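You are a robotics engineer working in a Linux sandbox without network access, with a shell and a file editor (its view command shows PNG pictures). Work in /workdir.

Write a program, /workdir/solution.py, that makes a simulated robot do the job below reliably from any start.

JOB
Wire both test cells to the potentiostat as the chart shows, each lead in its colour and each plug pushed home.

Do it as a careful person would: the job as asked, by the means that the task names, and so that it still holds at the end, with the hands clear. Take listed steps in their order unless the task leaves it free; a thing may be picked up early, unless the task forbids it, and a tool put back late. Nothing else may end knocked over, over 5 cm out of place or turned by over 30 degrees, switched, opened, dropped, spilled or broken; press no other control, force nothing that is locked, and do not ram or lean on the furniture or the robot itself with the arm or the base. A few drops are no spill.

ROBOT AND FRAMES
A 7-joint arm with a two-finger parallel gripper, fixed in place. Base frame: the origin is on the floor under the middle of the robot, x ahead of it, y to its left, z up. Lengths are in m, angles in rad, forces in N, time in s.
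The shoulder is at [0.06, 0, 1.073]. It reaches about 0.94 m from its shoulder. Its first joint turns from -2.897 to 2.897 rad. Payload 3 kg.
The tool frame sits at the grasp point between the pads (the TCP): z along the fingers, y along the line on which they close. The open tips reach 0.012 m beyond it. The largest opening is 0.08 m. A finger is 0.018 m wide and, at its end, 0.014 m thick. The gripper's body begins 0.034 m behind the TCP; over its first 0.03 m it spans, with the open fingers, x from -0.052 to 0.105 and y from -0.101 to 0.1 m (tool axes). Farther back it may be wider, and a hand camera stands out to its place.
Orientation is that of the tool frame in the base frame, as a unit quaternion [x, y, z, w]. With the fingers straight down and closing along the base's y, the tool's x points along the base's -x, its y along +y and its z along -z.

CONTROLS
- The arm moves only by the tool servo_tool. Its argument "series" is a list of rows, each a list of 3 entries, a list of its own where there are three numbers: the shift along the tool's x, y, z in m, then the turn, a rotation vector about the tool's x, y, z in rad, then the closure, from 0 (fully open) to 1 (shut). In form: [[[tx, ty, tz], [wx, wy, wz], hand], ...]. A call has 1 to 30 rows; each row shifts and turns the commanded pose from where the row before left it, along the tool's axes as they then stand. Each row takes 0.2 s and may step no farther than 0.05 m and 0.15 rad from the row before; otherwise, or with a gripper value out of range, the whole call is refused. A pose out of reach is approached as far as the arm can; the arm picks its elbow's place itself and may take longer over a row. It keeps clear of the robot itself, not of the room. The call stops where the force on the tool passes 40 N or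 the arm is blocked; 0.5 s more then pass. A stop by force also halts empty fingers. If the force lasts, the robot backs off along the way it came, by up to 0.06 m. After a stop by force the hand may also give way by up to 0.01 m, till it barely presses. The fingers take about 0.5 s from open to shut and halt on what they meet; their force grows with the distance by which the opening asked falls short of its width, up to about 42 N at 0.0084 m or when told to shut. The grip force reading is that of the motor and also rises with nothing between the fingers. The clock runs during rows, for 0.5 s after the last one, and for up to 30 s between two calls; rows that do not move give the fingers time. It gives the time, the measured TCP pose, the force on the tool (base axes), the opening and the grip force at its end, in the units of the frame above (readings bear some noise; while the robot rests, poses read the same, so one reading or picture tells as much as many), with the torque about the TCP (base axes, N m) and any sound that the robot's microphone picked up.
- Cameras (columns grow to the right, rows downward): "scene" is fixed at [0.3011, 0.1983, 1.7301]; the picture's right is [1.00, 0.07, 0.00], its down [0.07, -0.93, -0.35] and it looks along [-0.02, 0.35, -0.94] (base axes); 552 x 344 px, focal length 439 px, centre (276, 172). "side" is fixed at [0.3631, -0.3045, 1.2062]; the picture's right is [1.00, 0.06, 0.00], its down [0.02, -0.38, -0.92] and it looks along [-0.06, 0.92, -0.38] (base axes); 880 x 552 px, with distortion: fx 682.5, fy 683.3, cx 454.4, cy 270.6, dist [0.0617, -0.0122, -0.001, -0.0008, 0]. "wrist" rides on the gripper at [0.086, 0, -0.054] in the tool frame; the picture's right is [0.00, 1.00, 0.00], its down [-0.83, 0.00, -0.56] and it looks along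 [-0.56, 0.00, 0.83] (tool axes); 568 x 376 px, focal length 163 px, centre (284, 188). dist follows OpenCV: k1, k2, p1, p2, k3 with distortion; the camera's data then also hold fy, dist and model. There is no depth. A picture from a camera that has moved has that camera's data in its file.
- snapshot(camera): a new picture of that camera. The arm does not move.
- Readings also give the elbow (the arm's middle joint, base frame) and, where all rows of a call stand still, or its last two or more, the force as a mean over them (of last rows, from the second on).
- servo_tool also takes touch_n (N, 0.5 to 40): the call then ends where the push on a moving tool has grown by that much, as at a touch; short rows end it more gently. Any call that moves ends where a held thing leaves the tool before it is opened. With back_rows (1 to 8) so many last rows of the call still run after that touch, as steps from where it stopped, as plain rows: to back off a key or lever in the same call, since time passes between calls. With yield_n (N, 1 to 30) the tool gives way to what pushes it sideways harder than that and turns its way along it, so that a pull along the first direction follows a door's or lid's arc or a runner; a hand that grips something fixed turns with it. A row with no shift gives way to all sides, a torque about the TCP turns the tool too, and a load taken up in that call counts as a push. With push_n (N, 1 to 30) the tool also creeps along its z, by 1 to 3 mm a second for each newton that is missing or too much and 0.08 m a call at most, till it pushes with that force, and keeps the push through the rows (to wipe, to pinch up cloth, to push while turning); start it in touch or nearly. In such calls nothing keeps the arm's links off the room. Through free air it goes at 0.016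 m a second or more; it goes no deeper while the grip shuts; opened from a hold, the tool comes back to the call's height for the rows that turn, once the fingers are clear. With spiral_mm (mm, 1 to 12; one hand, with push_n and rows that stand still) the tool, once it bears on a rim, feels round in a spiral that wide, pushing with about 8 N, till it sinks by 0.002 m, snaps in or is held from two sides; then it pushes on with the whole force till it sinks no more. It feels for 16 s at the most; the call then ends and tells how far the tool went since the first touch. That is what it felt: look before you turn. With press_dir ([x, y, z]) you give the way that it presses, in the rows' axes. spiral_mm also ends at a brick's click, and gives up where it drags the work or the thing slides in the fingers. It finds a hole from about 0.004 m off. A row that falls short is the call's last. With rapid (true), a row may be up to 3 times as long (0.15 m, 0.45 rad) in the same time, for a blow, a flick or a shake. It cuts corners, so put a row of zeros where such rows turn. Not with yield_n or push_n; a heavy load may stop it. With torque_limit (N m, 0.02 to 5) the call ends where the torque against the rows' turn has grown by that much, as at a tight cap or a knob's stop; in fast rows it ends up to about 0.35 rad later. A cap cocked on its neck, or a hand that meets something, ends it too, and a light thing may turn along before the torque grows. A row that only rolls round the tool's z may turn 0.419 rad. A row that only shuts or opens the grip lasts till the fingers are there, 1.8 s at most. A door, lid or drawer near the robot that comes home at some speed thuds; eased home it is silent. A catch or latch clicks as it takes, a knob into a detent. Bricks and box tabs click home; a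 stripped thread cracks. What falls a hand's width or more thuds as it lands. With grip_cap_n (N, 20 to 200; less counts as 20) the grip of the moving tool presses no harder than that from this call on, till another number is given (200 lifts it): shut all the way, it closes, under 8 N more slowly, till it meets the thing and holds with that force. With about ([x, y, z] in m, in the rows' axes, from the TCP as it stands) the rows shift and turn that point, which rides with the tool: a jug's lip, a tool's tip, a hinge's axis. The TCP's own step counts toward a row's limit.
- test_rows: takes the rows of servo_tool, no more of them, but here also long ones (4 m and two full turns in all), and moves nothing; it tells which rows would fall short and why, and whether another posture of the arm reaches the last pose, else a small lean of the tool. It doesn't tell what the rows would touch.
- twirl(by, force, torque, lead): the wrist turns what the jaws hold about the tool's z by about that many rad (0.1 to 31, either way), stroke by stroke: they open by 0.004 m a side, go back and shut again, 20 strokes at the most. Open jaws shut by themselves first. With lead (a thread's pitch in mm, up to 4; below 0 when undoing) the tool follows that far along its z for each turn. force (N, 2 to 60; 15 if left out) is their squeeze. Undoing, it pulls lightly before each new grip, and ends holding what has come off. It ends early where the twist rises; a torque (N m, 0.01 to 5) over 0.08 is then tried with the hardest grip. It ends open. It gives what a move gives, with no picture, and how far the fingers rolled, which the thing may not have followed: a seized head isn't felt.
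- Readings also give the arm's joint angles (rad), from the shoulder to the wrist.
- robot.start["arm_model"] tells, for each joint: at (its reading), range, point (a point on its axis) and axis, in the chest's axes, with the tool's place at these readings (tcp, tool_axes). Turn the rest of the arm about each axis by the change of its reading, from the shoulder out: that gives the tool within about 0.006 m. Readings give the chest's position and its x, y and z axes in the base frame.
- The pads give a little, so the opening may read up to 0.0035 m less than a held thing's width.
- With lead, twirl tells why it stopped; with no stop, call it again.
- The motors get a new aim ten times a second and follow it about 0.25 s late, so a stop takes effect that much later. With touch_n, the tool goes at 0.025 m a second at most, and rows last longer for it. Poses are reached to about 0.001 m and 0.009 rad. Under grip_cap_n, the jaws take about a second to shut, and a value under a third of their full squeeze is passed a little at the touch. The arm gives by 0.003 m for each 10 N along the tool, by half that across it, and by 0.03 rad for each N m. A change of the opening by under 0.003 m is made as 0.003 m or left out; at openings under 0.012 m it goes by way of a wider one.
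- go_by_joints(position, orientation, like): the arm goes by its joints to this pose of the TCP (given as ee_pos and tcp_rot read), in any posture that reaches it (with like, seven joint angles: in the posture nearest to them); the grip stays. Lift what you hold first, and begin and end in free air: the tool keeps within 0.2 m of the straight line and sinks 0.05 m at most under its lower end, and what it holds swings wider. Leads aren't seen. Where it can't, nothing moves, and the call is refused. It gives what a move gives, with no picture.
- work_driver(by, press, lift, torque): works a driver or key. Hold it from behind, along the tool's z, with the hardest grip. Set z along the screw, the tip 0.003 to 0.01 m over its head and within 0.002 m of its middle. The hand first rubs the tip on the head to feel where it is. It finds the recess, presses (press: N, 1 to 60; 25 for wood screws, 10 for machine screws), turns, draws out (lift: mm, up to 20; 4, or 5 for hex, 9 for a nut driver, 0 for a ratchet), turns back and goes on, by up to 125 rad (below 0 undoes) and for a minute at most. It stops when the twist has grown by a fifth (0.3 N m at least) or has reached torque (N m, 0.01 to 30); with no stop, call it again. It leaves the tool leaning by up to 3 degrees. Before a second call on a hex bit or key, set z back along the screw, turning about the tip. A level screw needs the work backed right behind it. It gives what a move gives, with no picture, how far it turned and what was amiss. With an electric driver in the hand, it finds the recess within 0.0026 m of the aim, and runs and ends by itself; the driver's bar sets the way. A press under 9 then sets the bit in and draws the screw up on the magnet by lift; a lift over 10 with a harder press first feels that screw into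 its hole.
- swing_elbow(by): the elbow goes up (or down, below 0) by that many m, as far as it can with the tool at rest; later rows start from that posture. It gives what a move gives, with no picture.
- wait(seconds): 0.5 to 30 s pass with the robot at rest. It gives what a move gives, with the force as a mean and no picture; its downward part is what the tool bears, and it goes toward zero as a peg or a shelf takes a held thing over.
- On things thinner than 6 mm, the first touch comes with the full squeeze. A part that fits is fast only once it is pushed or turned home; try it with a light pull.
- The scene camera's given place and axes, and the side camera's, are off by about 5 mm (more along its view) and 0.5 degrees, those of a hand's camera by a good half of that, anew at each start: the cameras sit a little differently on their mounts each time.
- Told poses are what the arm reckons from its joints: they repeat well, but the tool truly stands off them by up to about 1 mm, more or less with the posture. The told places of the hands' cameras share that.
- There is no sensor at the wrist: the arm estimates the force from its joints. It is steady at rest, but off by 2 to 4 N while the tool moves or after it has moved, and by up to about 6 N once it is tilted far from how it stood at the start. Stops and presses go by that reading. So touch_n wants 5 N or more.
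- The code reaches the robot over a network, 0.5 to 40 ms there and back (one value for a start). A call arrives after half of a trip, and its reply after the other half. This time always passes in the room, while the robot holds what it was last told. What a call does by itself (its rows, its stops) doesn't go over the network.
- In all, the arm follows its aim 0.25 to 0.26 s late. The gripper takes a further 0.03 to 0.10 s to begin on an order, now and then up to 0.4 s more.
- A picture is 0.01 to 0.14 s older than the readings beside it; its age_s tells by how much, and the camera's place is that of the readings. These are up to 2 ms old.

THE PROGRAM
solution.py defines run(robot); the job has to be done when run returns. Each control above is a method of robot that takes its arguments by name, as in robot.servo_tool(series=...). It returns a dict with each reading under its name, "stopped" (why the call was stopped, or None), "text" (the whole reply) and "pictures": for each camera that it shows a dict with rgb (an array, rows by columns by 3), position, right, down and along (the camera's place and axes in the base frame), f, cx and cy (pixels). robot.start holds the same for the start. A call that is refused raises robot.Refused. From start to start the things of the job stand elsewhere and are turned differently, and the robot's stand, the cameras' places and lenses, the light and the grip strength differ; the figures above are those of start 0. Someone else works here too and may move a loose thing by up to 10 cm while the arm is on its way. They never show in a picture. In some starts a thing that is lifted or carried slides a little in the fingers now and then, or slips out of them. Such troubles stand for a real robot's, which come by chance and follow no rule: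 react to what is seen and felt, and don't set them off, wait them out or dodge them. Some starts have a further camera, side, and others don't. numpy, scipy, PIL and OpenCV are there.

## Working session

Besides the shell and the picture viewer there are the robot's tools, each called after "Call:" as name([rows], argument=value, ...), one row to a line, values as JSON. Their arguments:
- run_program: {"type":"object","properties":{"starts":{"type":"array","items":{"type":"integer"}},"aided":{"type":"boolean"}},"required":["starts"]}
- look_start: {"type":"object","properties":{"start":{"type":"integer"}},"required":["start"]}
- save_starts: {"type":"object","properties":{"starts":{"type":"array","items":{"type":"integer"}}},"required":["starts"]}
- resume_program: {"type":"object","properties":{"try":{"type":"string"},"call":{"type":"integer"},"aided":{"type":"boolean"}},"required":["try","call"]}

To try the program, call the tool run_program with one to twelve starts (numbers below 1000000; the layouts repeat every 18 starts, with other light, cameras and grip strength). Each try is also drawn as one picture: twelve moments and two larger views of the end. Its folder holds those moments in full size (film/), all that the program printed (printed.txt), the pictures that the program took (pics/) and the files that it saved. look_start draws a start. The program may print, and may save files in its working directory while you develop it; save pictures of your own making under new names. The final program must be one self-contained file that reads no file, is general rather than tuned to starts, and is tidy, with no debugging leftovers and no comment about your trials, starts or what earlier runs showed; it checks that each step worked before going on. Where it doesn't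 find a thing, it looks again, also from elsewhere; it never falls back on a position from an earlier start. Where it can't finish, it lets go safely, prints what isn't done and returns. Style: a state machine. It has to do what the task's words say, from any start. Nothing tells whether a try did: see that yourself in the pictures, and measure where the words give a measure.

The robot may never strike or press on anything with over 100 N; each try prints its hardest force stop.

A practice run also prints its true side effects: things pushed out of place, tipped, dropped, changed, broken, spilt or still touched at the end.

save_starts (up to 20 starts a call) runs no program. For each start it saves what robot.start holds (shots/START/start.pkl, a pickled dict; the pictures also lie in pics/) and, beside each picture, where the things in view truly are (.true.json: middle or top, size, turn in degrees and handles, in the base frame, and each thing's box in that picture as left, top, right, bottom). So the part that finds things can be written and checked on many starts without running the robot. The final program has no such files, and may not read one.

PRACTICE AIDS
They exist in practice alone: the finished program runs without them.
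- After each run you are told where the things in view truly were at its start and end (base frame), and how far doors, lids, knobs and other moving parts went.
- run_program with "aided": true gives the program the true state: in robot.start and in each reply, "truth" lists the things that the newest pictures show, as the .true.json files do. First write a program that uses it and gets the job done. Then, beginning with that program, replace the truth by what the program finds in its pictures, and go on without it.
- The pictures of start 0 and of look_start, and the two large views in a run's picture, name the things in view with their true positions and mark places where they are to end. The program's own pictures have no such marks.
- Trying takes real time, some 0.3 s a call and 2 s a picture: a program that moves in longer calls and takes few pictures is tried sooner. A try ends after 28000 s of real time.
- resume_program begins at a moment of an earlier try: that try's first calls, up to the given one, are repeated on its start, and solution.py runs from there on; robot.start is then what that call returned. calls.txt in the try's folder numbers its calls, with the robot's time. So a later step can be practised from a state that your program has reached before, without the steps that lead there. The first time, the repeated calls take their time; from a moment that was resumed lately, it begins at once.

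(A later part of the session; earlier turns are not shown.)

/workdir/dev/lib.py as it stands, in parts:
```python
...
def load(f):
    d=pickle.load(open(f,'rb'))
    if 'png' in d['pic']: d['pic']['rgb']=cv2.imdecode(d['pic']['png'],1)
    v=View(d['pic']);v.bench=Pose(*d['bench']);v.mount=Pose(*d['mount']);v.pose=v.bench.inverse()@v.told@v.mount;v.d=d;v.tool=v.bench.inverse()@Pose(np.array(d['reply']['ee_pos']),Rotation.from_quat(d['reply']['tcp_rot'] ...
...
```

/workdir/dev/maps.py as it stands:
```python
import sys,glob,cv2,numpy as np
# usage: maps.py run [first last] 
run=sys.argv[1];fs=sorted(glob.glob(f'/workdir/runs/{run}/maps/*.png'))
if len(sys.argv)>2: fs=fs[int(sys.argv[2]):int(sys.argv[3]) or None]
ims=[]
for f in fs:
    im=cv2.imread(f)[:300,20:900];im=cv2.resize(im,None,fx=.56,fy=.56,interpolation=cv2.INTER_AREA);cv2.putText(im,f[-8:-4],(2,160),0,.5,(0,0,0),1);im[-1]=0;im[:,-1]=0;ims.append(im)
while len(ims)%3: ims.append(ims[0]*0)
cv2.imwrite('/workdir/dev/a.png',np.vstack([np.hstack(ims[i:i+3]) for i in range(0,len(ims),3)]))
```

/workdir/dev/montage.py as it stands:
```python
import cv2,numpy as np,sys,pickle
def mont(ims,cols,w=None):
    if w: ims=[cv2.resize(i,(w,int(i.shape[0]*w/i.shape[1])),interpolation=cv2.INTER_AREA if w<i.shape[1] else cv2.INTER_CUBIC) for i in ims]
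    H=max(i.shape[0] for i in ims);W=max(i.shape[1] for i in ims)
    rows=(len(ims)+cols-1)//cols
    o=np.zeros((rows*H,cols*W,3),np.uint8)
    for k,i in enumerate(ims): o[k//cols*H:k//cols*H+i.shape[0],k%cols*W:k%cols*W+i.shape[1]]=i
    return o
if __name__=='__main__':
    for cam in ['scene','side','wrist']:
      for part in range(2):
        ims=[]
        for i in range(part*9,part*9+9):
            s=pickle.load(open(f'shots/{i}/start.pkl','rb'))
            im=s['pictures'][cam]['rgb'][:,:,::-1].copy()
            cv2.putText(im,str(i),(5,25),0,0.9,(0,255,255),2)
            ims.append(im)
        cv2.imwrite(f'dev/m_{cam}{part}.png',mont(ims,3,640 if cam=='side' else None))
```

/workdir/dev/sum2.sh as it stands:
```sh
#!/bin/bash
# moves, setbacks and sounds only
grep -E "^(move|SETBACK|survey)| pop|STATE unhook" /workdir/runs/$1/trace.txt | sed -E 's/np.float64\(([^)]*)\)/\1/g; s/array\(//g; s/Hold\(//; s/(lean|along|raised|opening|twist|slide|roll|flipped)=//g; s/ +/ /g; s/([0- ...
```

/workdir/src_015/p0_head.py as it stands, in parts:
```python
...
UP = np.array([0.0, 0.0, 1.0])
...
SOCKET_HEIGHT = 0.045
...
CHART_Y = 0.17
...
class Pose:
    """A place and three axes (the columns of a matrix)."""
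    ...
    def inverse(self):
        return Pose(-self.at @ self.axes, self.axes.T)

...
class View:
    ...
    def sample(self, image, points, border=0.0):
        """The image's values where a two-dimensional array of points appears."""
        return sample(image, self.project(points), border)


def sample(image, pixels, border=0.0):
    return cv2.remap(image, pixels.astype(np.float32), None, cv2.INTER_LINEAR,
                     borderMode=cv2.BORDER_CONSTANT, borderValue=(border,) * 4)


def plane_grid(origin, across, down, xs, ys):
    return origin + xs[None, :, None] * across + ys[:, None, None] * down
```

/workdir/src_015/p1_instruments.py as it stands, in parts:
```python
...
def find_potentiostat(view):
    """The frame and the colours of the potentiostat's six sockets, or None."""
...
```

Call:
run_program(starts=[32,20,26,27,28,31,18,22,30,33,50,21], aided=true)

```text
start 32: the program ran to its end; ended at 1782 s after 1109 calls; force stops 0; side effects: none; picture: runs/015_start32/film.png
truly, at the start (base frame, m): green lead middle [0.441, 0.424, 0.739]; green plug middle [0.544, 0.468, 0.743], turned -83.0 degrees; green plug middle [0.551, 0.408, 0.743], turned -83.0 degrees; blue lead middle [0.434, 0.301, 0.74]; blue plug middle [0.535, 0.343, 0.743], turned -84.0 degrees; blue plug middle [0.547, 0.289, 0.743], turned -83.0 degrees; red lead middle [0.327, 0.588, 0.738]; red plug middle [0.436, 0.561, 0.743], turned -119.0 degrees; red plug middle [0.407, 0.509, 0.743], turned -119.0 degrees; green lead middle [0.431, -0.075, 0.739]; green plug middle [0.523, -0.011, 0.743], turned -71.0 degrees; green plug middle [0.543, -0.068, 0.743], turned -71.0 degrees; blue lead middle [0.461, 0.234, 0.74]; blue plug middle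 [0.568, 0.237, 0.743], turned -108.0 degrees; blue plug middle [0.563, 0.175, 0.743], turned -105.0 degrees; red lead middle [0.429, 0.066, 0.739]
truly, at the end (base frame, m): green lead middle [0.513, 0.458, 0.758]; green plug middle [0.613, 0.53, 0.78], turned -90.0 degrees; green plug middle [0.613, 0.385, 0.78], turned -90.0 degrees; blue lead middle [0.545, 0.428, 0.781]; blue plug middle [0.613, 0.57, 0.78], turned -90.0 degrees; blue plug middle [0.613, 0.345, 0.78], turned -90.0 degrees; red lead middle [0.534, 0.366, 0.784]; red plug middle [0.612, 0.49, 0.78], turned -89.0 degrees; red plug middle [0.612, 0.305, 0.78], turned -90.0 degrees; green lead middle [0.537, 0.136, 0.776]; green plug middle [0.613, 0.04, 0.78], turned -90.0 degrees; green plug middle [0.613, 0.225, 0.78], turned -90.0 degrees; blue lead middle [0.536, 0.069, 0.761]; blue plug middle [0.612, 0.185, 0.78], turned -90.0 degrees; blue plug middle [0.613, -0.04, 0.78], turned 90.0 degrees; red lead middle [0.514, 0.072, 0.755]
A plug had to be drawn clear first.
A plug had to be drawn clear first.
A plug had to be drawn clear first.
A plug had to be drawn clear first.
A plug had to be drawn clear first.
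A plug had to be drawn clear first.
A plug had to be drawn clear first.
The plug caught on something or slipped.
The plug caught on something or slipped.
The fingers met something on their way.
The fingers did not shut on the plug alone.
The fingers did not shut on the plug alone.
The fingers did not shut on the plug alone.
The plug caught on something or slipped.
The fingers did not shut on the plug alone.
The plug caught on something or slipped.
A cord caught on the hand.
Both cells are wired and all plugs are home.

start 20: the program ran to its end; ended at 1208 s after 787 calls; force stops 0; side effects: none; picture: runs/015_start20/film.png
truly, at the start (base frame, m): green lead middle [0.107, 0.601, 0.739]; green plug middle [0.191, 0.673, 0.743], turned -66.0 degrees; green plug middle [0.218, 0.62, 0.743], turned -66.0 degrees; blue lead middle [0.272, 0.508, 0.739]; blue plug middle [0.293, 0.617, 0.743], turned -25.0 degrees; blue plug middle [0.342, 0.595, 0.743], turned -26.0 degrees; red lead middle [0.098, 0.671, 0.74]; red plug middle [0.136, 0.777, 0.743], turned -35.0 degrees; red plug middle [0.185, 0.742, 0.743], turned -36.0 degrees; green lead middle [0.364, 0.266, 0.739]; green plug middle [0.447, 0.342, 0.743], turned -63.0 degrees; green plug middle [0.474, 0.288, 0.743], turned -63.0 degrees; blue lead middle [0.318, 0.452, 0.74]; blue plug middle [0.416, 0.505, 0.743], turned -75.0 degrees; blue plug middle [0.426, 0.465, 0.743], turned -70.0 degrees; red lead middle [0.475, 0.319, 0.745]
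truly, at the end (base frame, m): green lead middle [0.222, 0.646, 0.757]; green plug middle [0.236, 0.773, 0.78], turned -45.0 degrees; green plug middle [0.338, 0.67, 0.78], turned -45.0 degrees; blue lead middle [0.229, 0.655, 0.762]; blue plug middle [0.207, 0.801, 0.78], turned -45.0 degrees; blue plug middle [0.366, 0.642, 0.78], turned -45.0 degrees; red lead middle [0.254, 0.628, 0.764]; red plug middle [0.264, 0.745, 0.78], turned -45.0 degrees; red plug middle [0.395, 0.614, 0.78], turned -45.0 degrees; green lead middle [0.447, 0.428, 0.759]; green plug middle [0.451, 0.557, 0.78], turned -45.0 degrees; green plug middle [0.581, 0.426, 0.78], turned -45.0 degrees; blue lead middle [0.496, 0.386, 0.763]; blue plug middle [0.479, 0.529, 0.78], turned -45.0 degrees; blue plug middle [0.639, 0.37, 0.78], turned -45.0 degrees; red lead middle [0.541, 0.411, 0.806]
The plug does not sit in the fingers as it should.
The plug does not sit in the fingers as it should.
A plug had to be drawn clear first.
The plug does not sit in the fingers as it should.
Both cells are wired and all plugs are home.

start 26: the program ran to its end; ended at 827 s after 461 calls; force stops 0; side effects: none; picture: runs/015_start26/film.png
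truly, at the start (base frame, m): green lead middle [0.434, 0.536, 0.74]; green plug middle [0.545, 0.52, 0.743], turned -114.0 degrees; green plug middle [0.52, 0.465, 0.743], turned -114.0 degrees; blue lead middle [0.406, 0.392, 0.739]; blue plug middle [0.518, 0.4, 0.743], turned -102.0 degrees; blue plug middle [0.506, 0.341, 0.743], turned -102.0 degrees; red lead middle [0.367, 0.554, 0.739]; red plug middle [0.44, 0.639, 0.743], turned -56.0 degrees; red plug middle [0.474, 0.589, 0.743], turned -56.0 degrees; green lead middle [0.402, 0.058, 0.739]; green plug middle [0.51, 0.028, 0.743], turned -122.0 degrees; green plug middle [0.479, -0.023, 0.743], turned -122.0 degrees; blue lead middle [0.434, 0.231, 0.74]; blue plug middle [0.538, 0.28, 0.743], turned -78.0 degrees; blue plug middle [0.542, 0.224, 0.743], turned -76.0 degrees; red lead middle [0.446, 0.159, 0.74]
truly, at the end (base frame, m): green lead middle [0.513, 0.507, 0.757]; green plug middle [0.613, 0.58, 0.78], turned -90.0 degrees; green plug middle [0.613, 0.435, 0.78], turned -90.0 degrees; blue lead middle [0.525, 0.508, 0.761]; blue plug middle [0.613, 0.62, 0.78], turned -90.0 degrees; blue plug middle [0.613, 0.395, 0.78], turned -90.0 degrees; red lead middle [0.519, 0.449, 0.769]; red plug middle [0.613, 0.355, 0.78], turned -90.0 degrees; red plug middle [0.613, 0.54, 0.78], turned -90.0 degrees; green lead middle [0.523, 0.182, 0.778]; green plug middle [0.613, 0.09, 0.78], turned -90.0 degrees; green plug middle [0.613, 0.275, 0.78], turned -90.0 degrees; blue lead middle [0.524, 0.123, 0.764]; blue plug middle [0.613, 0.235, 0.78], turned -90.0 degrees; blue plug middle [0.613, 0.01, 0.78], turned -90.0 degrees; red lead middle [0.513, 0.123, 0.758]
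A plug had to be drawn clear first.
Both cells are wired and all plugs are home.

start 27: the program ran to its end; ended at 917 s after 523 calls; force stops 0; side effects: none; picture: runs/015_start27/film.png
truly, at the start (base frame, m): green lead middle [0.587, 0.058, 0.739]; green plug middle [0.679, -0.007, 0.743], turned -141.0 degrees; green plug middle [0.632, -0.045, 0.743], turned -141.0 degrees; blue lead middle [0.562, -0.074, 0.739]; blue plug middle [0.668, -0.112, 0.743], turned -125.0 degrees; blue plug middle [0.634, -0.161, 0.743], turned -125.0 degrees; red lead middle [0.696, 0.113, 0.739]; red plug middle [0.801, 0.073, 0.743], turned -126.0 degrees; red plug middle [0.765, 0.025, 0.743], turned -126.0 degrees; green lead middle [0.238, -0.34, 0.739]; green plug middle [0.347, -0.368, 0.743], turned -120.0 degrees; green plug middle [0.316, -0.42, 0.743], turned -120.0 degrees; blue lead middle [0.451, -0.185, 0.739]; blue plug middle [0.561, -0.201, 0.743], turned -113.0 degrees; blue plug middle [0.541, -0.253, 0.743], turned -114.0 degrees; red lead middle [0.344, -0.309, 0.74]
truly, at the end (base frame, m): green lead middle [0.687, -0.039, 0.757]; green plug middle [0.808, -0.059, 0.78], turned -135.0 degrees; green plug middle [0.706, -0.161, 0.78], turned -135.0 degrees; blue lead middle [0.694, -0.048, 0.76]; blue plug middle [0.836, -0.03, 0.78], turned -135.0 degrees; blue plug middle [0.677, -0.189, 0.78], turned -135.0 degrees; red lead middle [0.652, -0.089, 0.777]; red plug middle [0.649, -0.218, 0.78], turned -135.0 degrees; red plug middle [0.78, -0.087, 0.78], turned -135.0 degrees; green lead middle [0.465, -0.277, 0.779]; green plug middle [0.462, -0.405, 0.78], turned -135.0 degrees; green plug middle [0.593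, -0.274, 0.78], turned -135.0 degrees; blue lead middle [0.421, -0.319, 0.764]; blue plug middle [0.564, -0.303, 0.78], turned -135.0 degrees; blue plug middle [0.405, -0.462, 0.78], turned -135.0 degrees; red lead middle [0.424, -0.32, 0.764]
Both cells are wired and all plugs are home.

start 28: the program ran to its end; ended at 912 s after 535 calls; force stops 0; side effects: none; picture: runs/015_start28/film.png
truly, at the start (base frame, m): green lead middle [0.008, 0.5, 0.739]; green plug middle [0.029, 0.611, 0.743], turned -26.0 degrees; green plug middle [0.082, 0.584, 0.743], turned -26.0 degrees; blue lead middle [0.15, 0.506, 0.739]; blue plug middle [0.179, 0.615, 0.743], turned -31.0 degrees; blue plug middle [0.231, 0.584, 0.743], turned -31.0 degrees; red lead middle [-0.108, 0.66, 0.739]; red plug middle [-0.028, 0.739, 0.743], turned -61.0 degrees; red plug middle [0.001, 0.686, 0.743], turned -61.0 degrees; green lead middle [0.27, 0.222, 0.739]; green plug middle [0.36, 0.289, 0.743], turned -69.0 degrees; green plug middle [0.381, 0.233, 0.743], turned -69.0 degrees; blue lead middle [0.201, 0.45, 0.743]; blue plug middle [0.255, 0.548, 0.743], turned -45.0 degrees; blue plug middle [0.298, 0.506, 0.743], turned -45.0 degrees; red lead middle [0.19, 0.321, 0.739]
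truly, at the end (base frame, m): green lead middle [0.074, 0.651, 0.758]; green plug middle [0.094, 0.773, 0.78], turned -45.0 degrees; green plug middle [0.197, 0.67, 0.78], turned -45.0 degrees; blue lead middle [0.083, 0.659, 0.762]; blue plug middle [0.066, 0.801, 0.78], turned -45.0 degrees; blue plug middle [0.225, 0.642, 0.78], turned -45.0 degrees; red lead middle [0.125, 0.617, 0.778]; red plug middle [0.253, 0.614, 0.78], turned -45.0 degrees; red plug middle [0.122, 0.744, 0.78], turned -45.0 degrees; green lead middle [0.311, 0.432, 0.773]; green plug middle [0.44, 0.426, 0.78], turned -45.0 degrees; green plug middle [0.31, 0.557, 0.78], turned -45.0 degrees; blue lead middle [0.356, 0.387, 0.758]; blue plug middle [0.338, 0.529, 0.78], turned -45.0 degrees; blue plug middle [0.497, 0.37, 0.78], turned -45.0 degrees; red lead middle [0.401, 0.387, 0.784]
A plug had to be drawn clear first.
The plug did not go in.
Both cells are wired and all plugs are home.

start 31: the program ran to its end; ended at 1040 s after 617 calls; force stops 0; side effects: none; picture: runs/015_start31/film.png
truly, at the start (base frame, m): green lead middle [0.016, 0.521, 0.739]; green plug middle [0.054, 0.626, 0.743], turned -36.0 degrees; green plug middle [0.103, 0.591, 0.743], turned -36.0 degrees; blue lead middle [0.112, 0.45, 0.739]; blue plug middle [0.158, 0.552, 0.743], turned -40.0 degrees; blue plug middle [0.204, 0.514, 0.743], turned -40.0 degrees; red lead middle [-0.092, 0.779, 0.738]; red plug middle [0.011, 0.821, 0.743], turned -83.0 degrees; red plug middle [0.019, 0.762, 0.743], turned -83.0 degrees; green lead middle [0.388, 0.252, 0.739]; green plug middle [0.417, 0.361, 0.743], turned -31.0 degrees; green plug middle [0.468, 0.33, 0.743],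 turned -31.0 degrees; blue lead middle [0.238, 0.415, 0.739]; blue plug middle [0.277, 0.519, 0.743], turned -35.0 degrees; blue plug middle [0.327, 0.485, 0.743], turned -35.0 degrees; red lead middle [0.277, 0.296, 0.739]
truly, at the end (base frame, m): green lead middle [0.075, 0.651, 0.757]; green plug middle [0.094, 0.773, 0.78], turned -45.0 degrees; green plug middle [0.197, 0.67, 0.78], turned -45.0 degrees; blue lead middle [0.082, 0.658, 0.763]; blue plug middle [0.066, 0.801, 0.78], turned -45.0 degrees; blue plug middle [0.225, 0.642, 0.78], turned -45.0 degrees; red lead middle [0.125, 0.616, 0.777]; red plug middle [0.253, 0.614, 0.78], turned -45.0 degrees; red plug middle [0.122, 0.744, 0.78], turned -45.0 degrees; green lead middle [0.316, 0.436, 0.767]; green plug middle [0.44, 0.426, 0.78], turned -45.0 degrees; green plug middle [0.31, 0.557, 0.78], turned -45.0 degrees; blue lead middle [0.353, 0.386, 0.766]; blue plug middle [0.338, 0.529, 0.78], turned -45.0 degrees; blue plug middle [0.497, 0.37, 0.78], turned -45.0 degrees; red lead middle [0.346, 0.378, 0.759]
The plug does not sit in the fingers as it should.
The fingers met something on their way.
The fingers met something on their way.
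A plug had to be drawn clear first.
Both cells are wired and all plugs are home.

start 18: the program ran to its end; ended at 796 s after 457 calls; force stops 0; side effects: none; picture: runs/015_start18/film.png
truly, at the start (base frame, m): green lead middle [0.17, 0.591, 0.739]; green plug middle [0.222, 0.69, 0.743], turned -44.0 degrees; green plug middle [0.266, 0.649, 0.743], turned -44.0 degrees; blue lead middle [0.232, 0.507, 0.739]; blue plug middle [0.308, 0.59, 0.743], turned -58.0 degrees; blue plug middle [0.34, 0.539, 0.743], turned -58.0 degrees; red lead middle [0.015, 0.69, 0.739]; red plug middle [0.091, 0.773, 0.743], turned -58.0 degrees; red plug middle [0.123, 0.722, 0.743], turned -58.0 degrees; green lead middle [0.495, 0.292, 0.739]; green plug middle [0.57, 0.375, 0.743], turned -58.0 degrees; green plug middle [0.602, 0.325, 0.743], turned -58.0 degrees; blue lead middle [0.38, 0.4, 0.739]; blue plug middle [0.395, 0.511, 0.743], turned -23.0 degrees; blue plug middle [0.45, 0.488, 0.743], turned -23.0 degrees; red lead middle [0.374, 0.261, 0.739]
truly, at the end (base frame, m): green lead middle [0.216, 0.651, 0.757]; green plug middle [0.235, 0.773, 0.78], turned -45.0 degrees; green plug middle [0.338, 0.67, 0.78], turned -45.0 degrees; blue lead middle [0.223, 0.659, 0.764]; blue plug middle [0.207, 0.801, 0.78], turned -45.0 degrees; blue plug middle [0.366, 0.642, 0.78], turned -45.0 degrees; red lead middle [0.266, 0.617, 0.778]; red plug middle [0.394, 0.614, 0.78], turned -46.0 degrees; red plug middle [0.263, 0.744, 0.78], turned -45.0 degrees; green lead middle [0.458, 0.434, 0.767]; green plug middle [0.582, 0.426, 0.78], turned -45.0 degrees; green plug middle [0.451, 0.557, 0.78], turned -45.0 degrees; blue lead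 middle [0.496, 0.385, 0.765]; blue plug middle [0.479, 0.529, 0.78], turned -45.0 degrees; blue plug middle [0.638, 0.37, 0.78], turned -45.0 degrees; red lead middle [0.488, 0.378, 0.758]
Both cells are wired and all plugs are home.

start 22: the program ran to its end; ended at 812 s after 463 calls; force stops 0; side effects: none; picture: runs/015_start22/film.png
truly, at the start (base frame, m): green lead middle [0.063, 0.5, 0.739]; green plug middle [0.12, 0.596, 0.743], turned -47.0 degrees; green plug middle [0.161, 0.553, 0.743], turned -47.0 degrees; blue lead middle [0.183, 0.499, 0.739]; blue plug middle [0.22, 0.605, 0.743], turned -35.0 degrees; blue plug middle [0.269, 0.57, 0.743], turned -35.0 degrees; red lead middle [0.081, 0.625, 0.739]; red plug middle [0.103, 0.735, 0.743], turned -27.0 degrees; red plug middle [0.156, 0.708, 0.743], turned -27.0 degrees; green lead middle [0.355, 0.215, 0.739]; green plug middle [0.429, 0.299, 0.743], turned -57.0 degrees; green plug middle [0.462, 0.249, 0.743], turned -57.0 degrees; blue lead middle [0.238, 0.442, 0.739]; blue plug middle [0.294, 0.54, 0.743], turned -45.0 degrees; blue plug middle [0.336, 0.497, 0.743], turned -45.0 degrees; red lead middle [0.392, 0.329, 0.739]
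truly, at the end (base frame, m): green lead middle [0.145, 0.651, 0.759]; green plug middle [0.165, 0.773, 0.78], turned -45.0 degrees; green plug middle [0.267, 0.67, 0.78], turned -45.0 degrees; blue lead middle [0.152, 0.657, 0.769]; blue plug middle [0.137, 0.801, 0.78], turned -45.0 degrees; blue plug middle [0.295, 0.642, 0.78], turned -45.0 degrees; red lead middle [0.204, 0.625, 0.764]; red plug middle [0.324, 0.614, 0.78], turned -45.0 degrees; red plug middle [0.193, 0.744, 0.78], turned -45.0 degrees; green lead middle [0.383, 0.431, 0.776]; green plug middle [0.511, 0.426, 0.78], turned -45.0 degrees; green plug middle [0.381, 0.557, 0.78], turned -45.0 degrees; blue lead middle [0.432, 0.393, 0.77]; blue plug middle [0.568, 0.37, 0.78], turned -45.0 degrees; blue plug middle [0.409, 0.529, 0.78], turned -45.0 degrees; red lead middle [0.415, 0.381, 0.758]
Both cells are wired and all plugs are home.

start 30: the program ran to its end; ended at 1052 s after 633 calls; force stops 0; side effects: none; picture: runs/015_start30/film.png
truly, at the start (base frame, m): green lead middle [0.375, 0.466, 0.739]; green plug middle [0.494, 0.473, 0.743], turned -97.0 degrees; green plug middle [0.468, 0.428, 0.743], turned -93.0 degrees; blue lead middle [0.444, 0.341, 0.739]; blue plug middle [0.556, 0.345, 0.743], turned -104.0 degrees; blue plug middle [0.543, 0.286, 0.743], turned -104.0 degrees; red lead middle [0.41, 0.634, 0.739]; red plug middle [0.519, 0.61, 0.743], turned -118.0 degrees; red plug middle [0.492, 0.556, 0.743], turned -118.0 degrees; green lead middle [0.368, 0.035, 0.739]; green plug middle [0.477, 0.01, 0.743], turned -119.0 degrees; green plug middle [0.448, -0.042, 0.743], turned -119.0 degrees; blue lead middle [0.393, 0.2, 0.739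]; blue plug middle [0.499, 0.237, 0.743], turned -86.0 degrees; blue plug middle [0.503, 0.177, 0.743], turned -86.0 degrees; red lead middle [0.454, 0.048, 0.745]
truly, at the end (base frame, m): green lead middle [0.513, 0.456, 0.758]; green plug middle [0.613, 0.53, 0.78], turned -90.0 degrees; green plug middle [0.613, 0.385, 0.78], turned -90.0 degrees; blue lead middle [0.523, 0.458, 0.765]; blue plug middle [0.613, 0.57, 0.78], turned -90.0 degrees; blue plug middle [0.613, 0.345, 0.78], turned -90.0 degrees; red lead middle [0.395, 0.598, 0.739]; red plug middle [0.518, 0.611, 0.743], turned -98.0 degrees; red plug middle [0.476, 0.52, 0.743], turned -112.0 degrees; green lead middle [0.526, 0.135, 0.782]; green plug middle [0.613, 0.04, 0.78], turned -90.0 degrees; green plug middle [0.613, 0.225, 0.78], turned -90.0 degrees; blue lead middle [0.522, 0.071, 0.771]; blue plug middle [0.613, 0.185, 0.78], turned -90.0 degrees; blue plug middle [0.613, -0.04, 0.78], turned -90.0 degrees; red lead middle [0.513, 0.071, 0.761]
The chart or the cells could not be made out.
The chart or the cells could not be made out.
A plug had to be drawn clear first.
A plug had to be drawn clear first.
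A plug had to be drawn clear first.
A plug had to be drawn clear first.
A plug had to be drawn clear first.
A plug had to be drawn clear first.
A plug had to be drawn clear first.
A plug had to be drawn clear first.
A plug had to be drawn clear first.
A plug had to be drawn clear first.
A plug had to be drawn clear first.
Not done: red socket 3, red socket 6

start 33: the program ran to its end; ended at 733 s after 423 calls; force stops 0; side effects: none; picture: runs/015_start33/film.png
truly, at the start (base frame, m): green lead middle [0.078, 0.617, 0.739]; green plug middle [0.154, 0.7, 0.743], turned -58.0 degrees; green plug middle [0.185, 0.649, 0.743], turned -58.0 degrees; blue lead middle [0.169, 0.514, 0.739]; blue plug middle [0.237, 0.604, 0.743], turned -53.0 degrees; blue plug middle [0.273, 0.556, 0.743], turned -53.0 degrees; red lead middle [-0.04, 0.641, 0.739]; red plug middle [0.023, 0.734, 0.743], turned -50.0 degrees; red plug middle [0.062, 0.688, 0.743], turned -50.0 degrees; green lead middle [0.412, 0.268, 0.739]; green plug middle [0.508, 0.325, 0.743], turned -75.0 degrees; green plug middle [0.524, 0.267, 0.743], turned -75.0 degrees; blue lead middle [0.27, 0.365, 0.739]; blue plug middle [0.31, 0.47, 0.743], turned -36.0 degrees; blue plug middle [0.358, 0.434, 0.743], turned -36.0 degrees; red lead middle [0.365, 0.253, 0.74]
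truly, at the end (base frame, m): green lead middle [0.145, 0.651, 0.757]; green plug middle [0.165, 0.773, 0.78], turned -45.0 degrees; green plug middle [0.267, 0.67, 0.78], turned -45.0 degrees; blue lead middle [0.152, 0.659, 0.764]; blue plug middle [0.137, 0.801, 0.78], turned -45.0 degrees; blue plug middle [0.295, 0.642, 0.78], turned -46.0 degrees; red lead middle [0.195, 0.617, 0.778]; red plug middle [0.324, 0.614, 0.78], turned -45.0 degrees; red plug middle [0.193, 0.744, 0.78], turned -45.0 degrees; green lead middle [0.384, 0.428, 0.779]; green plug middle [0.511, 0.426, 0.78], turned -45.0 degrees; green plug middle [0.38, 0.557, 0.78], turned -45.0 degrees; blue lead middle [0.425, 0.386, 0.764]; blue plug middle [0.409, 0.529, 0.78], turned -45.0 degrees; blue plug middle [0.568, 0.37, 0.78], turned -45.0 degrees; red lead middle [0.417, 0.378, 0.758]
Both cells are wired and all plugs are home.

start 50: the program ran to its end; ended at 1524 s after 951 calls; force stops 0; side effects: none; picture: runs/015_start50/film.png
truly, at the start (base frame, m): green lead middle [0.441, 0.424, 0.739]; green plug middle [0.544, 0.468, 0.743], turned -83.0 degrees; green plug middle [0.551, 0.408, 0.743], turned -83.0 degrees; blue lead middle [0.434, 0.301, 0.74]; blue plug middle [0.535, 0.343, 0.743], turned -84.0 degrees; blue plug middle [0.547, 0.289, 0.743], turned -83.0 degrees; red lead middle [0.327, 0.588, 0.738]; red plug middle [0.436, 0.561, 0.743], turned -119.0 degrees; red plug middle [0.407, 0.509, 0.743], turned -119.0 degrees; green lead middle [0.431, -0.075, 0.739]; green plug middle [0.523, -0.011, 0.743], turned -71.0 degrees; green plug middle [0.543, -0.068, 0.743], turned -71.0 degrees; blue lead middle [0.461, 0.234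, 0.74]; blue plug middle [0.568, 0.237, 0.743], turned -108.0 degrees; blue plug middle [0.563, 0.175, 0.743], turned -105.0 degrees; red lead middle [0.429, 0.066, 0.739]
truly, at the end (base frame, m): green lead middle [0.52, 0.437, 0.758]; green plug middle [0.613, 0.53, 0.78], turned -90.0 degrees; green plug middle [0.613, 0.385, 0.78], turned -90.0 degrees; blue lead middle [0.491, 0.057, 0.747]; blue plug middle [0.523, 0.188, 0.743], turned -92.0 degrees; blue plug middle [0.613, -0.04, 0.78], turned -90.0 degrees; red lead middle [0.528, 0.396, 0.768]; red plug middle [0.613, 0.305, 0.78], turned -90.0 degrees; red plug middle [0.613, 0.49, 0.78], turned -89.0 degrees; green lead middle [0.545, 0.172, 0.771]; green plug middle [0.613, 0.04, 0.78], turned -91.0 degrees; green plug middle [0.612, 0.225, 0.78], turned -90.0 degrees; blue lead middle [0.477, 0.345, 0.747]; blue plug middle [0.568, 0.235, 0.753], turned -3.0 degrees; blue plug middle [0.546, 0.425, 0.744], turned 30.0 degrees; red lead middle [0.512, 0.072, 0.758]
A plug had to be drawn clear first.
A plug had to be drawn clear first.
A plug had to be drawn clear first.
A plug had to be drawn clear first.
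The plug caught on something or slipped.
No plug can be taken as things lie.
No plug can be taken as things lie.
No plug can be taken as things lie.
The plug caught on something or slipped.
The plug is out of reach.
The plug is out of reach.
The plug is out of reach.
The plug caught on something or slipped.
The fingers did not shut on the plug alone.
A plug had to be drawn clear first.
Not done: blue socket 1, blue socket 5, blue socket 8

start 21: the program ran to its end; ended at 764 s after 434 calls; force stops 0; side effects: none; picture: runs/015_start21/film.png
truly, at the start (base frame, m): green lead middle [0.38, 0.362, 0.739]; green plug middle [0.475, 0.421, 0.743], turned -74.0 degrees; green plug middle [0.492, 0.364, 0.743], turned -74.0 degrees; blue lead middle [0.426, 0.281, 0.739]; blue plug middle [0.536, 0.304, 0.743], turned -94.0 degrees; blue plug middle [0.532, 0.244, 0.743], turned -94.0 degrees; red lead middle [0.4, 0.566, 0.739]; red plug middle [0.512, 0.554, 0.743], turned -112.0 degrees; red plug middle [0.49, 0.498, 0.743], turned -112.0 degrees; green lead middle [0.423, -0.114, 0.739]; green plug middle [0.531, -0.084, 0.743], turned -90.0 degrees; green plug middle [0.531, -0.144, 0.743], turned -90.0 degrees; blue lead middle [0.404, 0.082, 0.739]; blue plug middle [0.473, 0.172, 0.743], turned -53.0 degrees; blue plug middle [0.507, 0.122, 0.743], turned -56.0 degrees; red lead middle [0.434, 0.057, 0.74]
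truly, at the end (base frame, m): green lead middle [0.513, 0.408, 0.758]; green plug middle [0.613, 0.48, 0.78], turned -90.0 degrees; green plug middle [0.613, 0.335, 0.78], turned -90.0 degrees; blue lead middle [0.524, 0.408, 0.764]; blue plug middle [0.613, 0.52, 0.78], turned -90.0 degrees; blue plug middle [0.613, 0.295, 0.78], turned -90.0 degrees; red lead middle [0.525, 0.348, 0.777]; red plug middle [0.613, 0.255, 0.78], turned -90.0 degrees; red plug middle [0.613, 0.44, 0.78], turned -90.0 degrees; green lead middle [0.525, 0.081, 0.778]; green plug middle [0.613, -0.01, 0.78], turned -90.0 degrees; green plug middle [0.613, 0.175, 0.78], turned -90.0 degrees; blue lead middle [0.525, 0.024, 0.761]; blue plug middle [0.613, 0.135, 0.78], turned -90.0 degrees; blue plug middle [0.613, -0.09, 0.78], turned -90.0 degrees; red lead middle [0.513, 0.022, 0.758]
Both cells are wired and all plugs are home.
```

```bash
cd /workdir; dev/sum2.sh 015_start30 190; grep -E "^study" runs/015_start30/trace.txt | cut -c1-250; cd dev; python maps.py 015_start30 0 24
```

```text
SETBACK The chart or the cells could not be made out.
SETBACK The chart or the cells could not be made out.
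[44] move ([-0.208, -0.132, 0.008 , -0.127, 'green socket 2', 1.260, 0.25, -0.007, 0.001, 0.03, 0, 0.0, 0.0, False), [-0.265, -0.014, 0.044, 0. )
[73] move ([-0.135 , -0.135, 0.008 , -1.009, 'green socket 4', 2.358, 0.35, -0.011, 0.001, 0.034, 0.2, 0.0, 0.0, False), [-0.12 , -0.015 , 0.045, 0. )
[102] move ([ 0.190, -0.065, 0.008 , 0.518, 'red socket 11', 1.046, 0.35, -0.011, 0.001, 0.03, 0, 0.0, 0.0, False), [ 0.265, -0.014, 0.045, 0. )
[133] move ([ 0.138 , -0.094, 0.008 , 0.649 , 'red socket 9', 2.498, 0.25, -0.011, 0.001, 0.034, -0.2, 0.0, 0.0, False), [ 0.12 , -0.015 , 0.045, 0. )
[164] move ([ 0.088, -0.124, 0.008 , 0.065, 'blue socket 12', 1.326, 0.25, -0.003, 0.001, 0.03, 0, 0.0, 0.0, False), [ 0.305, -0.014, 0.045, 0. )
[197] move ([ 0.068, -0.132, 0.008, 1.298, -0.097, 0. ]), 'blue socket 8', 3.115, 0.25, -0.003, 0.004, 0.03, 0, 0.0, 0.0, False), [ 0.08 , -0.015 , 0.045, 0. )
[228] move ([-0.080, -0.071, 0.008 , -0.238, 'blue socket 1', 2.118, 0.25, -0.011, 0.001, 0.03, 0, 0.0, 0.0, False), [-0.305, -0.014, 0.044, 0. )
[257] move ([-0.07 , -0.107, 0.008 , -1.066 , 'blue socket 5', 3.801, 0.35, -0.007, 0.001, 0.034, 0.2, 0.0, 0.0, False), [-0.08 , -0.015 , 0.045, 0. )
[288] move ([ 0.253, -0.150, 0.008 , -0.504, 'green socket 10', 5.613, 0.25, -0.003, 0.001, 0.03, 0, -0.05, 0.0, False), [ 0.225, -0.014, 0.045, 0. )
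[319] move ([ 0.323, -0.176, 0.008, -1.319, -0.083, -0. ]), 'green socket 7', 2.887, 0.25, -0.003, 0.001, 0.03, 0, 0.0, 0.0, False), [ 0.04 , -0.015 , 0.045, 0. )
[350] move ([-0.292, -0.135, 0.008 , -0.488 , False, 8.789, 0.25, -0.003, 0.001, 0.03, 0, 0.0, 0, False), [-0.272, -0.16 , 0.008 , 0. )
SETBACK A plug had to be drawn clear first.
[374] move ([-0.269, -0.158, 0.008 , -0.383, False, 6.803, 0.25, -0.003, 0.001, 0.03, 0, 0.0, 0, False), [-0.269, -0.14 , 0.008 , 0. )
SETBACK A plug had to be drawn clear first.
[400] move ([-0.266, -0.138, 0.008 , -0.270, False, 6.553, 0.25, -0.003, 0.001, 0.03, 0, 0.0, 0, False), [-0.266, -0.16 , 0.008 , 0. )
SETBACK A plug had to be drawn clear first.
[426] move ([-0.261, -0.157, 0.008 , -0.390, False, 7.099, 0.25, -0.003, 0.001, 0.034, -0.2, 0.0, 0, False), [-0.241, -0.16 , 0.008 , -0.3 )
SETBACK A plug had to be drawn clear first.
[452] move ([-0.241, -0.159, 0.008 , -0.481, False, 8.363, 0.25, -0.003, 0.001, 0.034, -0.2, 0.0, 0, False), [-0.241, -0.18 , 0.008 , 0. )
SETBACK A plug had to be drawn clear first.
[478] move ([-0.239, -0.176, 0.008 , -0.511, False, 6.728, 0.25, -0.003, 0.001, 0.03, 0, 0.0, 0, False), [-0.259, -0.16 , 0.008 , 0. )
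SETBACK A plug had to be drawn clear first.
[504] move ([-0.256, -0.157, 0.008 , -0.340, False, 7.007, 0.25, -0.003, 0.001, 0.03, 0, 0.0, 0, False), [-0.256, -0.18 , 0.008 , 0. )
SETBACK A plug had to be drawn clear first.
[528] move ([-0.251, -0.173, 0.008 , -0.487, False, 7.169, 0.25, -0.003, 0.001, 0.03, 0, 0.0, 0, False), [-0.271, -0.16 , 0.008 , 0. )
SETBACK A plug had to be drawn clear first.
[552] move ([-0.267, -0.156, 0.008 , -0.296, False, 6.914, 0.25, -0.003, 0.001, 0.034, -0.2, 0.0, 0, False), [-0.247, -0.16 , 0.008 , -0.2 )
SETBACK A plug had to be drawn clear first.
[576] move ([-0.244, -0.160, 0.008 , -0.486, False, 7.413, 0.25, -0.003, 0.001, 0.034, -0.2, 0.0, 0, False), [-0.244, -0.18 , 0.008 , 0. )
SETBACK A plug had to be drawn clear first.
[600] move ([-0.242, -0.176, 0.008 , -0.504, False, 7.028, 0.25, -0.003, 0.001, 0.03, 0, 0.0, 0, False), [-0.262, -0.16 , 0.008 , 0. )
SETBACK A plug had to be drawn clear first.
study (array([-0.0066, -0.0063,  0.0577]), [1, 2, 0, 1, 2, 0], [np.float64(-0.26599999999999985), np.float64(0.2640000000000006)], None)
study (array([ 0.0007, -0.0014,  0.0411]), [1, 2, 0, 1, 2, 0], [np.float64(-0.26499999999999985), np.float64(0.2650000000000006)], None)
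study (array([-0.0003,  0.0004,  0.0477]), [1, 2, 0, 1, 2, 0], [np.float64(-0.26499999999999985), np.float64(0.2650000000000006)], None)
study (array([-0.0004,  0.0013,  0.0461]), [1, 2, 0, 1, 2, 0], [np.float64(-0.26599999999999985), np.float64(0.2640000000000006)], None)
study (array([ 0.0011, -0.0018,  0.0413]), [1, 2, 0, 1, 2, 0], [np.float64(-0.26499999999999985), np.float64(0.2650000000000006)], None)
study (array([-0.001 ,  0.0004,  0.0476]), [1, 2, 0, 1, 2, 0], [np.float64(-0.26499999999999985), np.float64(0.2650000000000006)], None)
study (array([-0.    ,  0.0014,  0.0457]), [1, 2, 0, 1, 2, 0], [np.float64(-0.26599999999999985), np.float64(0.2650000000000006)], None)
study (array([ 0.0008, -0.0016,  0.0416]), [1, 2, 0, 1, 2, 0], [np.float64(-0.26499999999999985), np.float64(0.2650000000000006)], [(0, 2, 5), (0, 8, 10), (1, 1, 3), (1, 6, 9), (2, 0, 4), (2, 7, 11)])
```

View /workdir/dev/a.png

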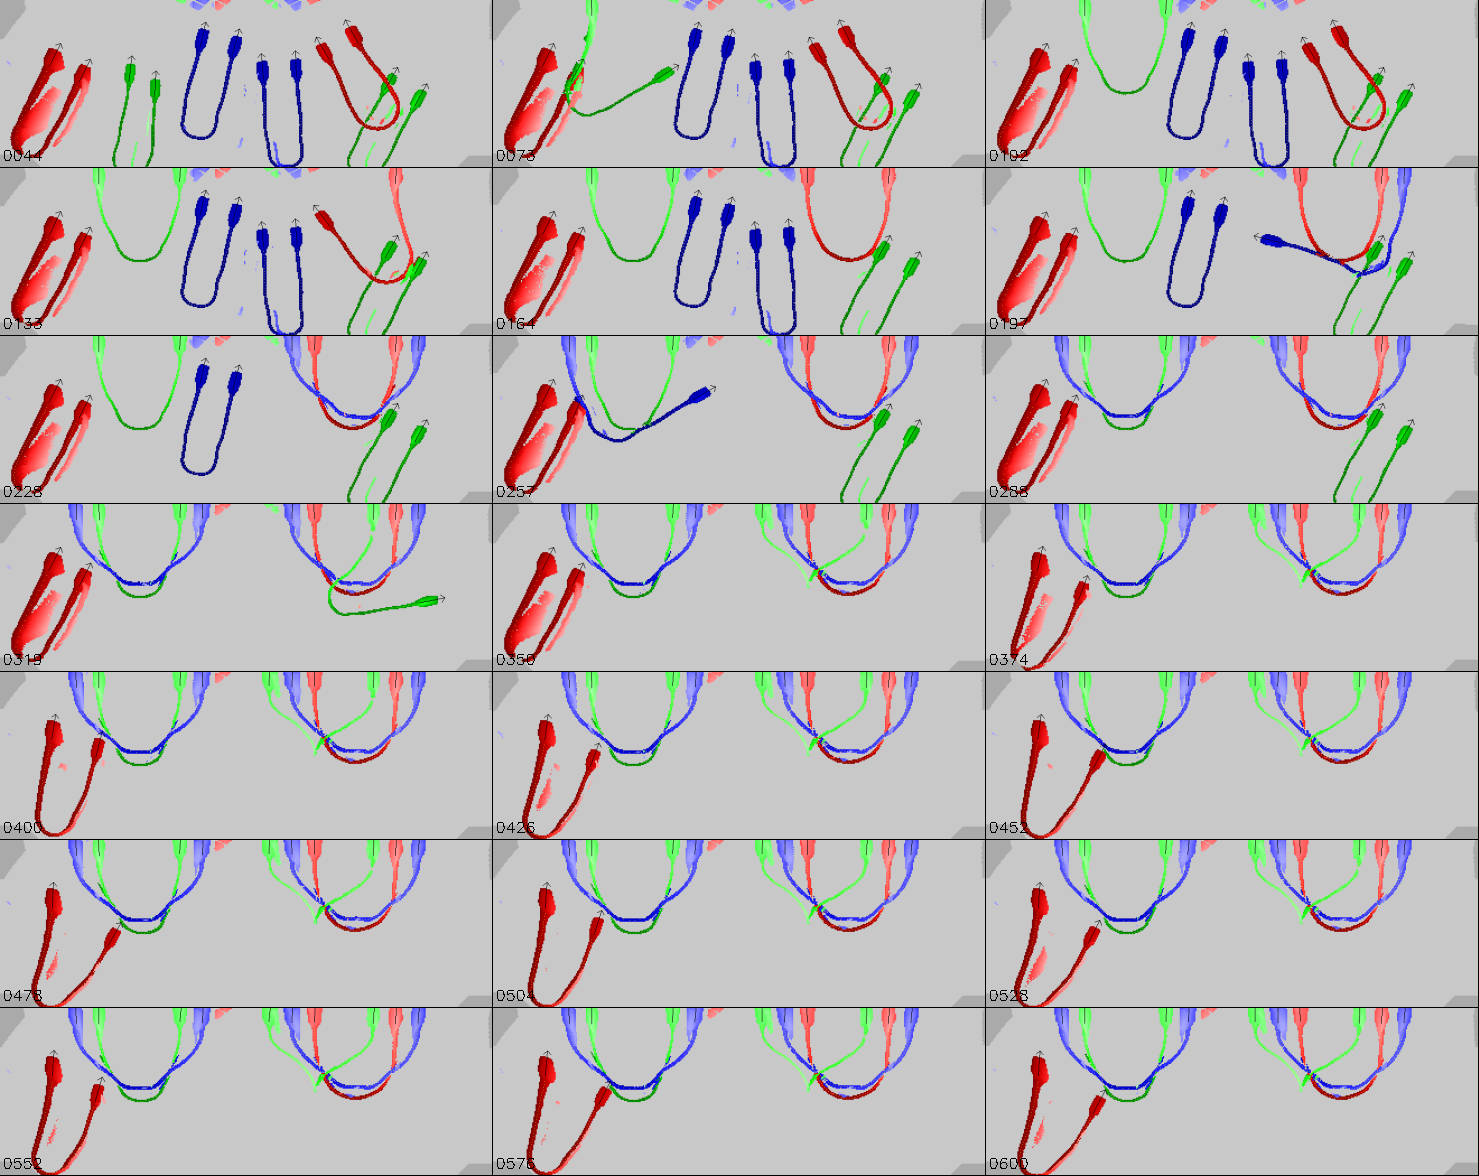

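```bash
cd /workdir; awk '/survey \[350\]/,/STATE take/' runs/015_start30/trace.txt | sed -E 's/np.float64\(([^)]*)\)/\1/g; s/array\(//g; s/ +/ /g' | cut -c1-230; grep -n "look" runs/015_start30/trace.txt | head -10; cat > dev/t19.py <<'EOF'
from lib import *
V=[load(f) for f in sorted(glob.glob('/workdir/runs/015_start30/looks/*.pkl'))[:8]]
ims=[]
for v in V[:3]+V[7:8]:
    f=find_potentiostat(v); v.pose=Pose(f[0].at-SOCKET_HEIGHT*UP,f[0].axes).inverse()@v.pose
    xs, zs = np.arange(-0.22, 0.22, 0.001), np.arange(0.2, 0.05, -0.001)
    g=plane_grid(np.array([0.0, CHART_Y, 0.0]), np.eye(3)[0], UP, xs, zs)
    rgb=v.sample(v.rgb,g);tint=v.sample(v.tint,g)
    paint=np.where(tint.max(2,keepdims=True) > 0.14, (tint==tint.max(2,keepdims=True))*255., 0)
    ims.append(np.hstack([rgb,paint]))
im=np.vstack(ims).clip(0,255).astype(np.uint8)[...,::-1]
cv2.imwrite('a.png',cv2.resize(im,None,fx=1.7,fy=1.7,interpolation=cv2.INTER_NEAREST))
EOF
cd dev; python t19.py
```

```text
survey [350] real 1022
 plug 0 [ 0.2661 -0.0158 0.0448 -0.0188 0.001 0.0119] 0.69 red socket 11
 plug 0 [ 0.1204 -0.012 0.0451 0.0336 0.0713 0.0155] 0.55 red socket 9
 plug 0 [-0.3462 -0.1082 0.0079 -0.4735 -0.041 -0.0007] 0.8 None
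 plug 0 [-0.293 -0.1365 0.0085 -0.4665 -0.0239 0.007 ] 0.71 None
 plug 1 [-0.2643 -0.0161 0.0455 0.0063 -0.003 0.2312] 0.77 green socket 2
 plug 1 [ 0.2259 -0.0153 0.0446 -0.0287 -0.0049 0.0119] 0.72 green socket 10
 plug 1 [ 0.04 -0.0124 0.0455 -0.007 0.0655 0.1099] 0.61 green socket 7
 plug 1 [-0.1195 -0.0125 0.0457 -0.0516 0.0808 -0.0555] 0.59 green socket 4
 plug 2 [-0.3046 -0.0158 0.0457 0.0169 -0.0217 -0.2169] 0.75 blue socket 1
 plug 2 [ 0.3058 -0.0148 0.0445 -0.0524 -0.0055 -0.0245] 0.73 blue socket 12
 plug 2 [ 0.0803 -0.0146 0.0455 0.0033 0.0506 -0.0119] 0.53 blue socket 8
 plug 2 [-0.0794 -0.0128 0.0457 -0.0202 0.0975 -0.0294] 0.52 blue socket 5
STATE check
STATE choose
harm (17.5, 0)
task ([-0.293 , -0.1365, 0.0085, -0.4665, -0.0239, 0.007 ]), 'red socket 3', (12.6, Hold(lean=0.25, along=0.012, raised=0.0015, opening=0.03, twist=0, slide=0.0, roll=0, flipped=False), [-0.233, -0.18 , 0.008, 0. , 0. , 0. ]), Fal
STATE make_room
STATE inspect
 [351] t638.4 p[0.5181, 0.5127, 0.8445] F[0.2, 2.1, -0.2] [0.13, 2.02, -0.71] gap0.0794 
 [352] look
 [353] t640.0 p[0.5182, 0.6024, 0.8442] F[0.8, 2.0, -0.8] [0.98, 2.4, -0.59] gap0.0794 
 [354] look
refresh ([ 0.0001, 0.001 , -0.0014, -0.0215, 0.0069, 0. ]), 0.82)
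task ([-0.2929, -0.1355, 0.008 , -0.488 , 0. , 0. ]), 'red socket 3', (8.79, Hold(lean=0.25, along=-0.003, raised=0.0015, opening=0.03, twist=0, slide=0.0, roll=0, flipped=False), [-0.2729, -0.16 , 0.008 , 0. , 0. , 0. ]), False))
test every row is in reach
move ([-0.2929, -0.1355, 0.008 , -0.488 , 0. , 0. ]), False, 8.78902247348379, Hold(lean=0.25, along=-0.003, raised=0.0015, opening=0.03, twist=0, slide=0.0, roll=0, flipped=False), [-0.2729, -0.16 , 0.008 , 0. , 0. , 0. ]))
STATE take
4:  [2] look
7:  [4] look
10:  [6] look
15:  [8] look
18:  [10] look
21:  [12] look
26:  [14] look
29:  [16] look
32:  [18] look
34:  [20] look
```

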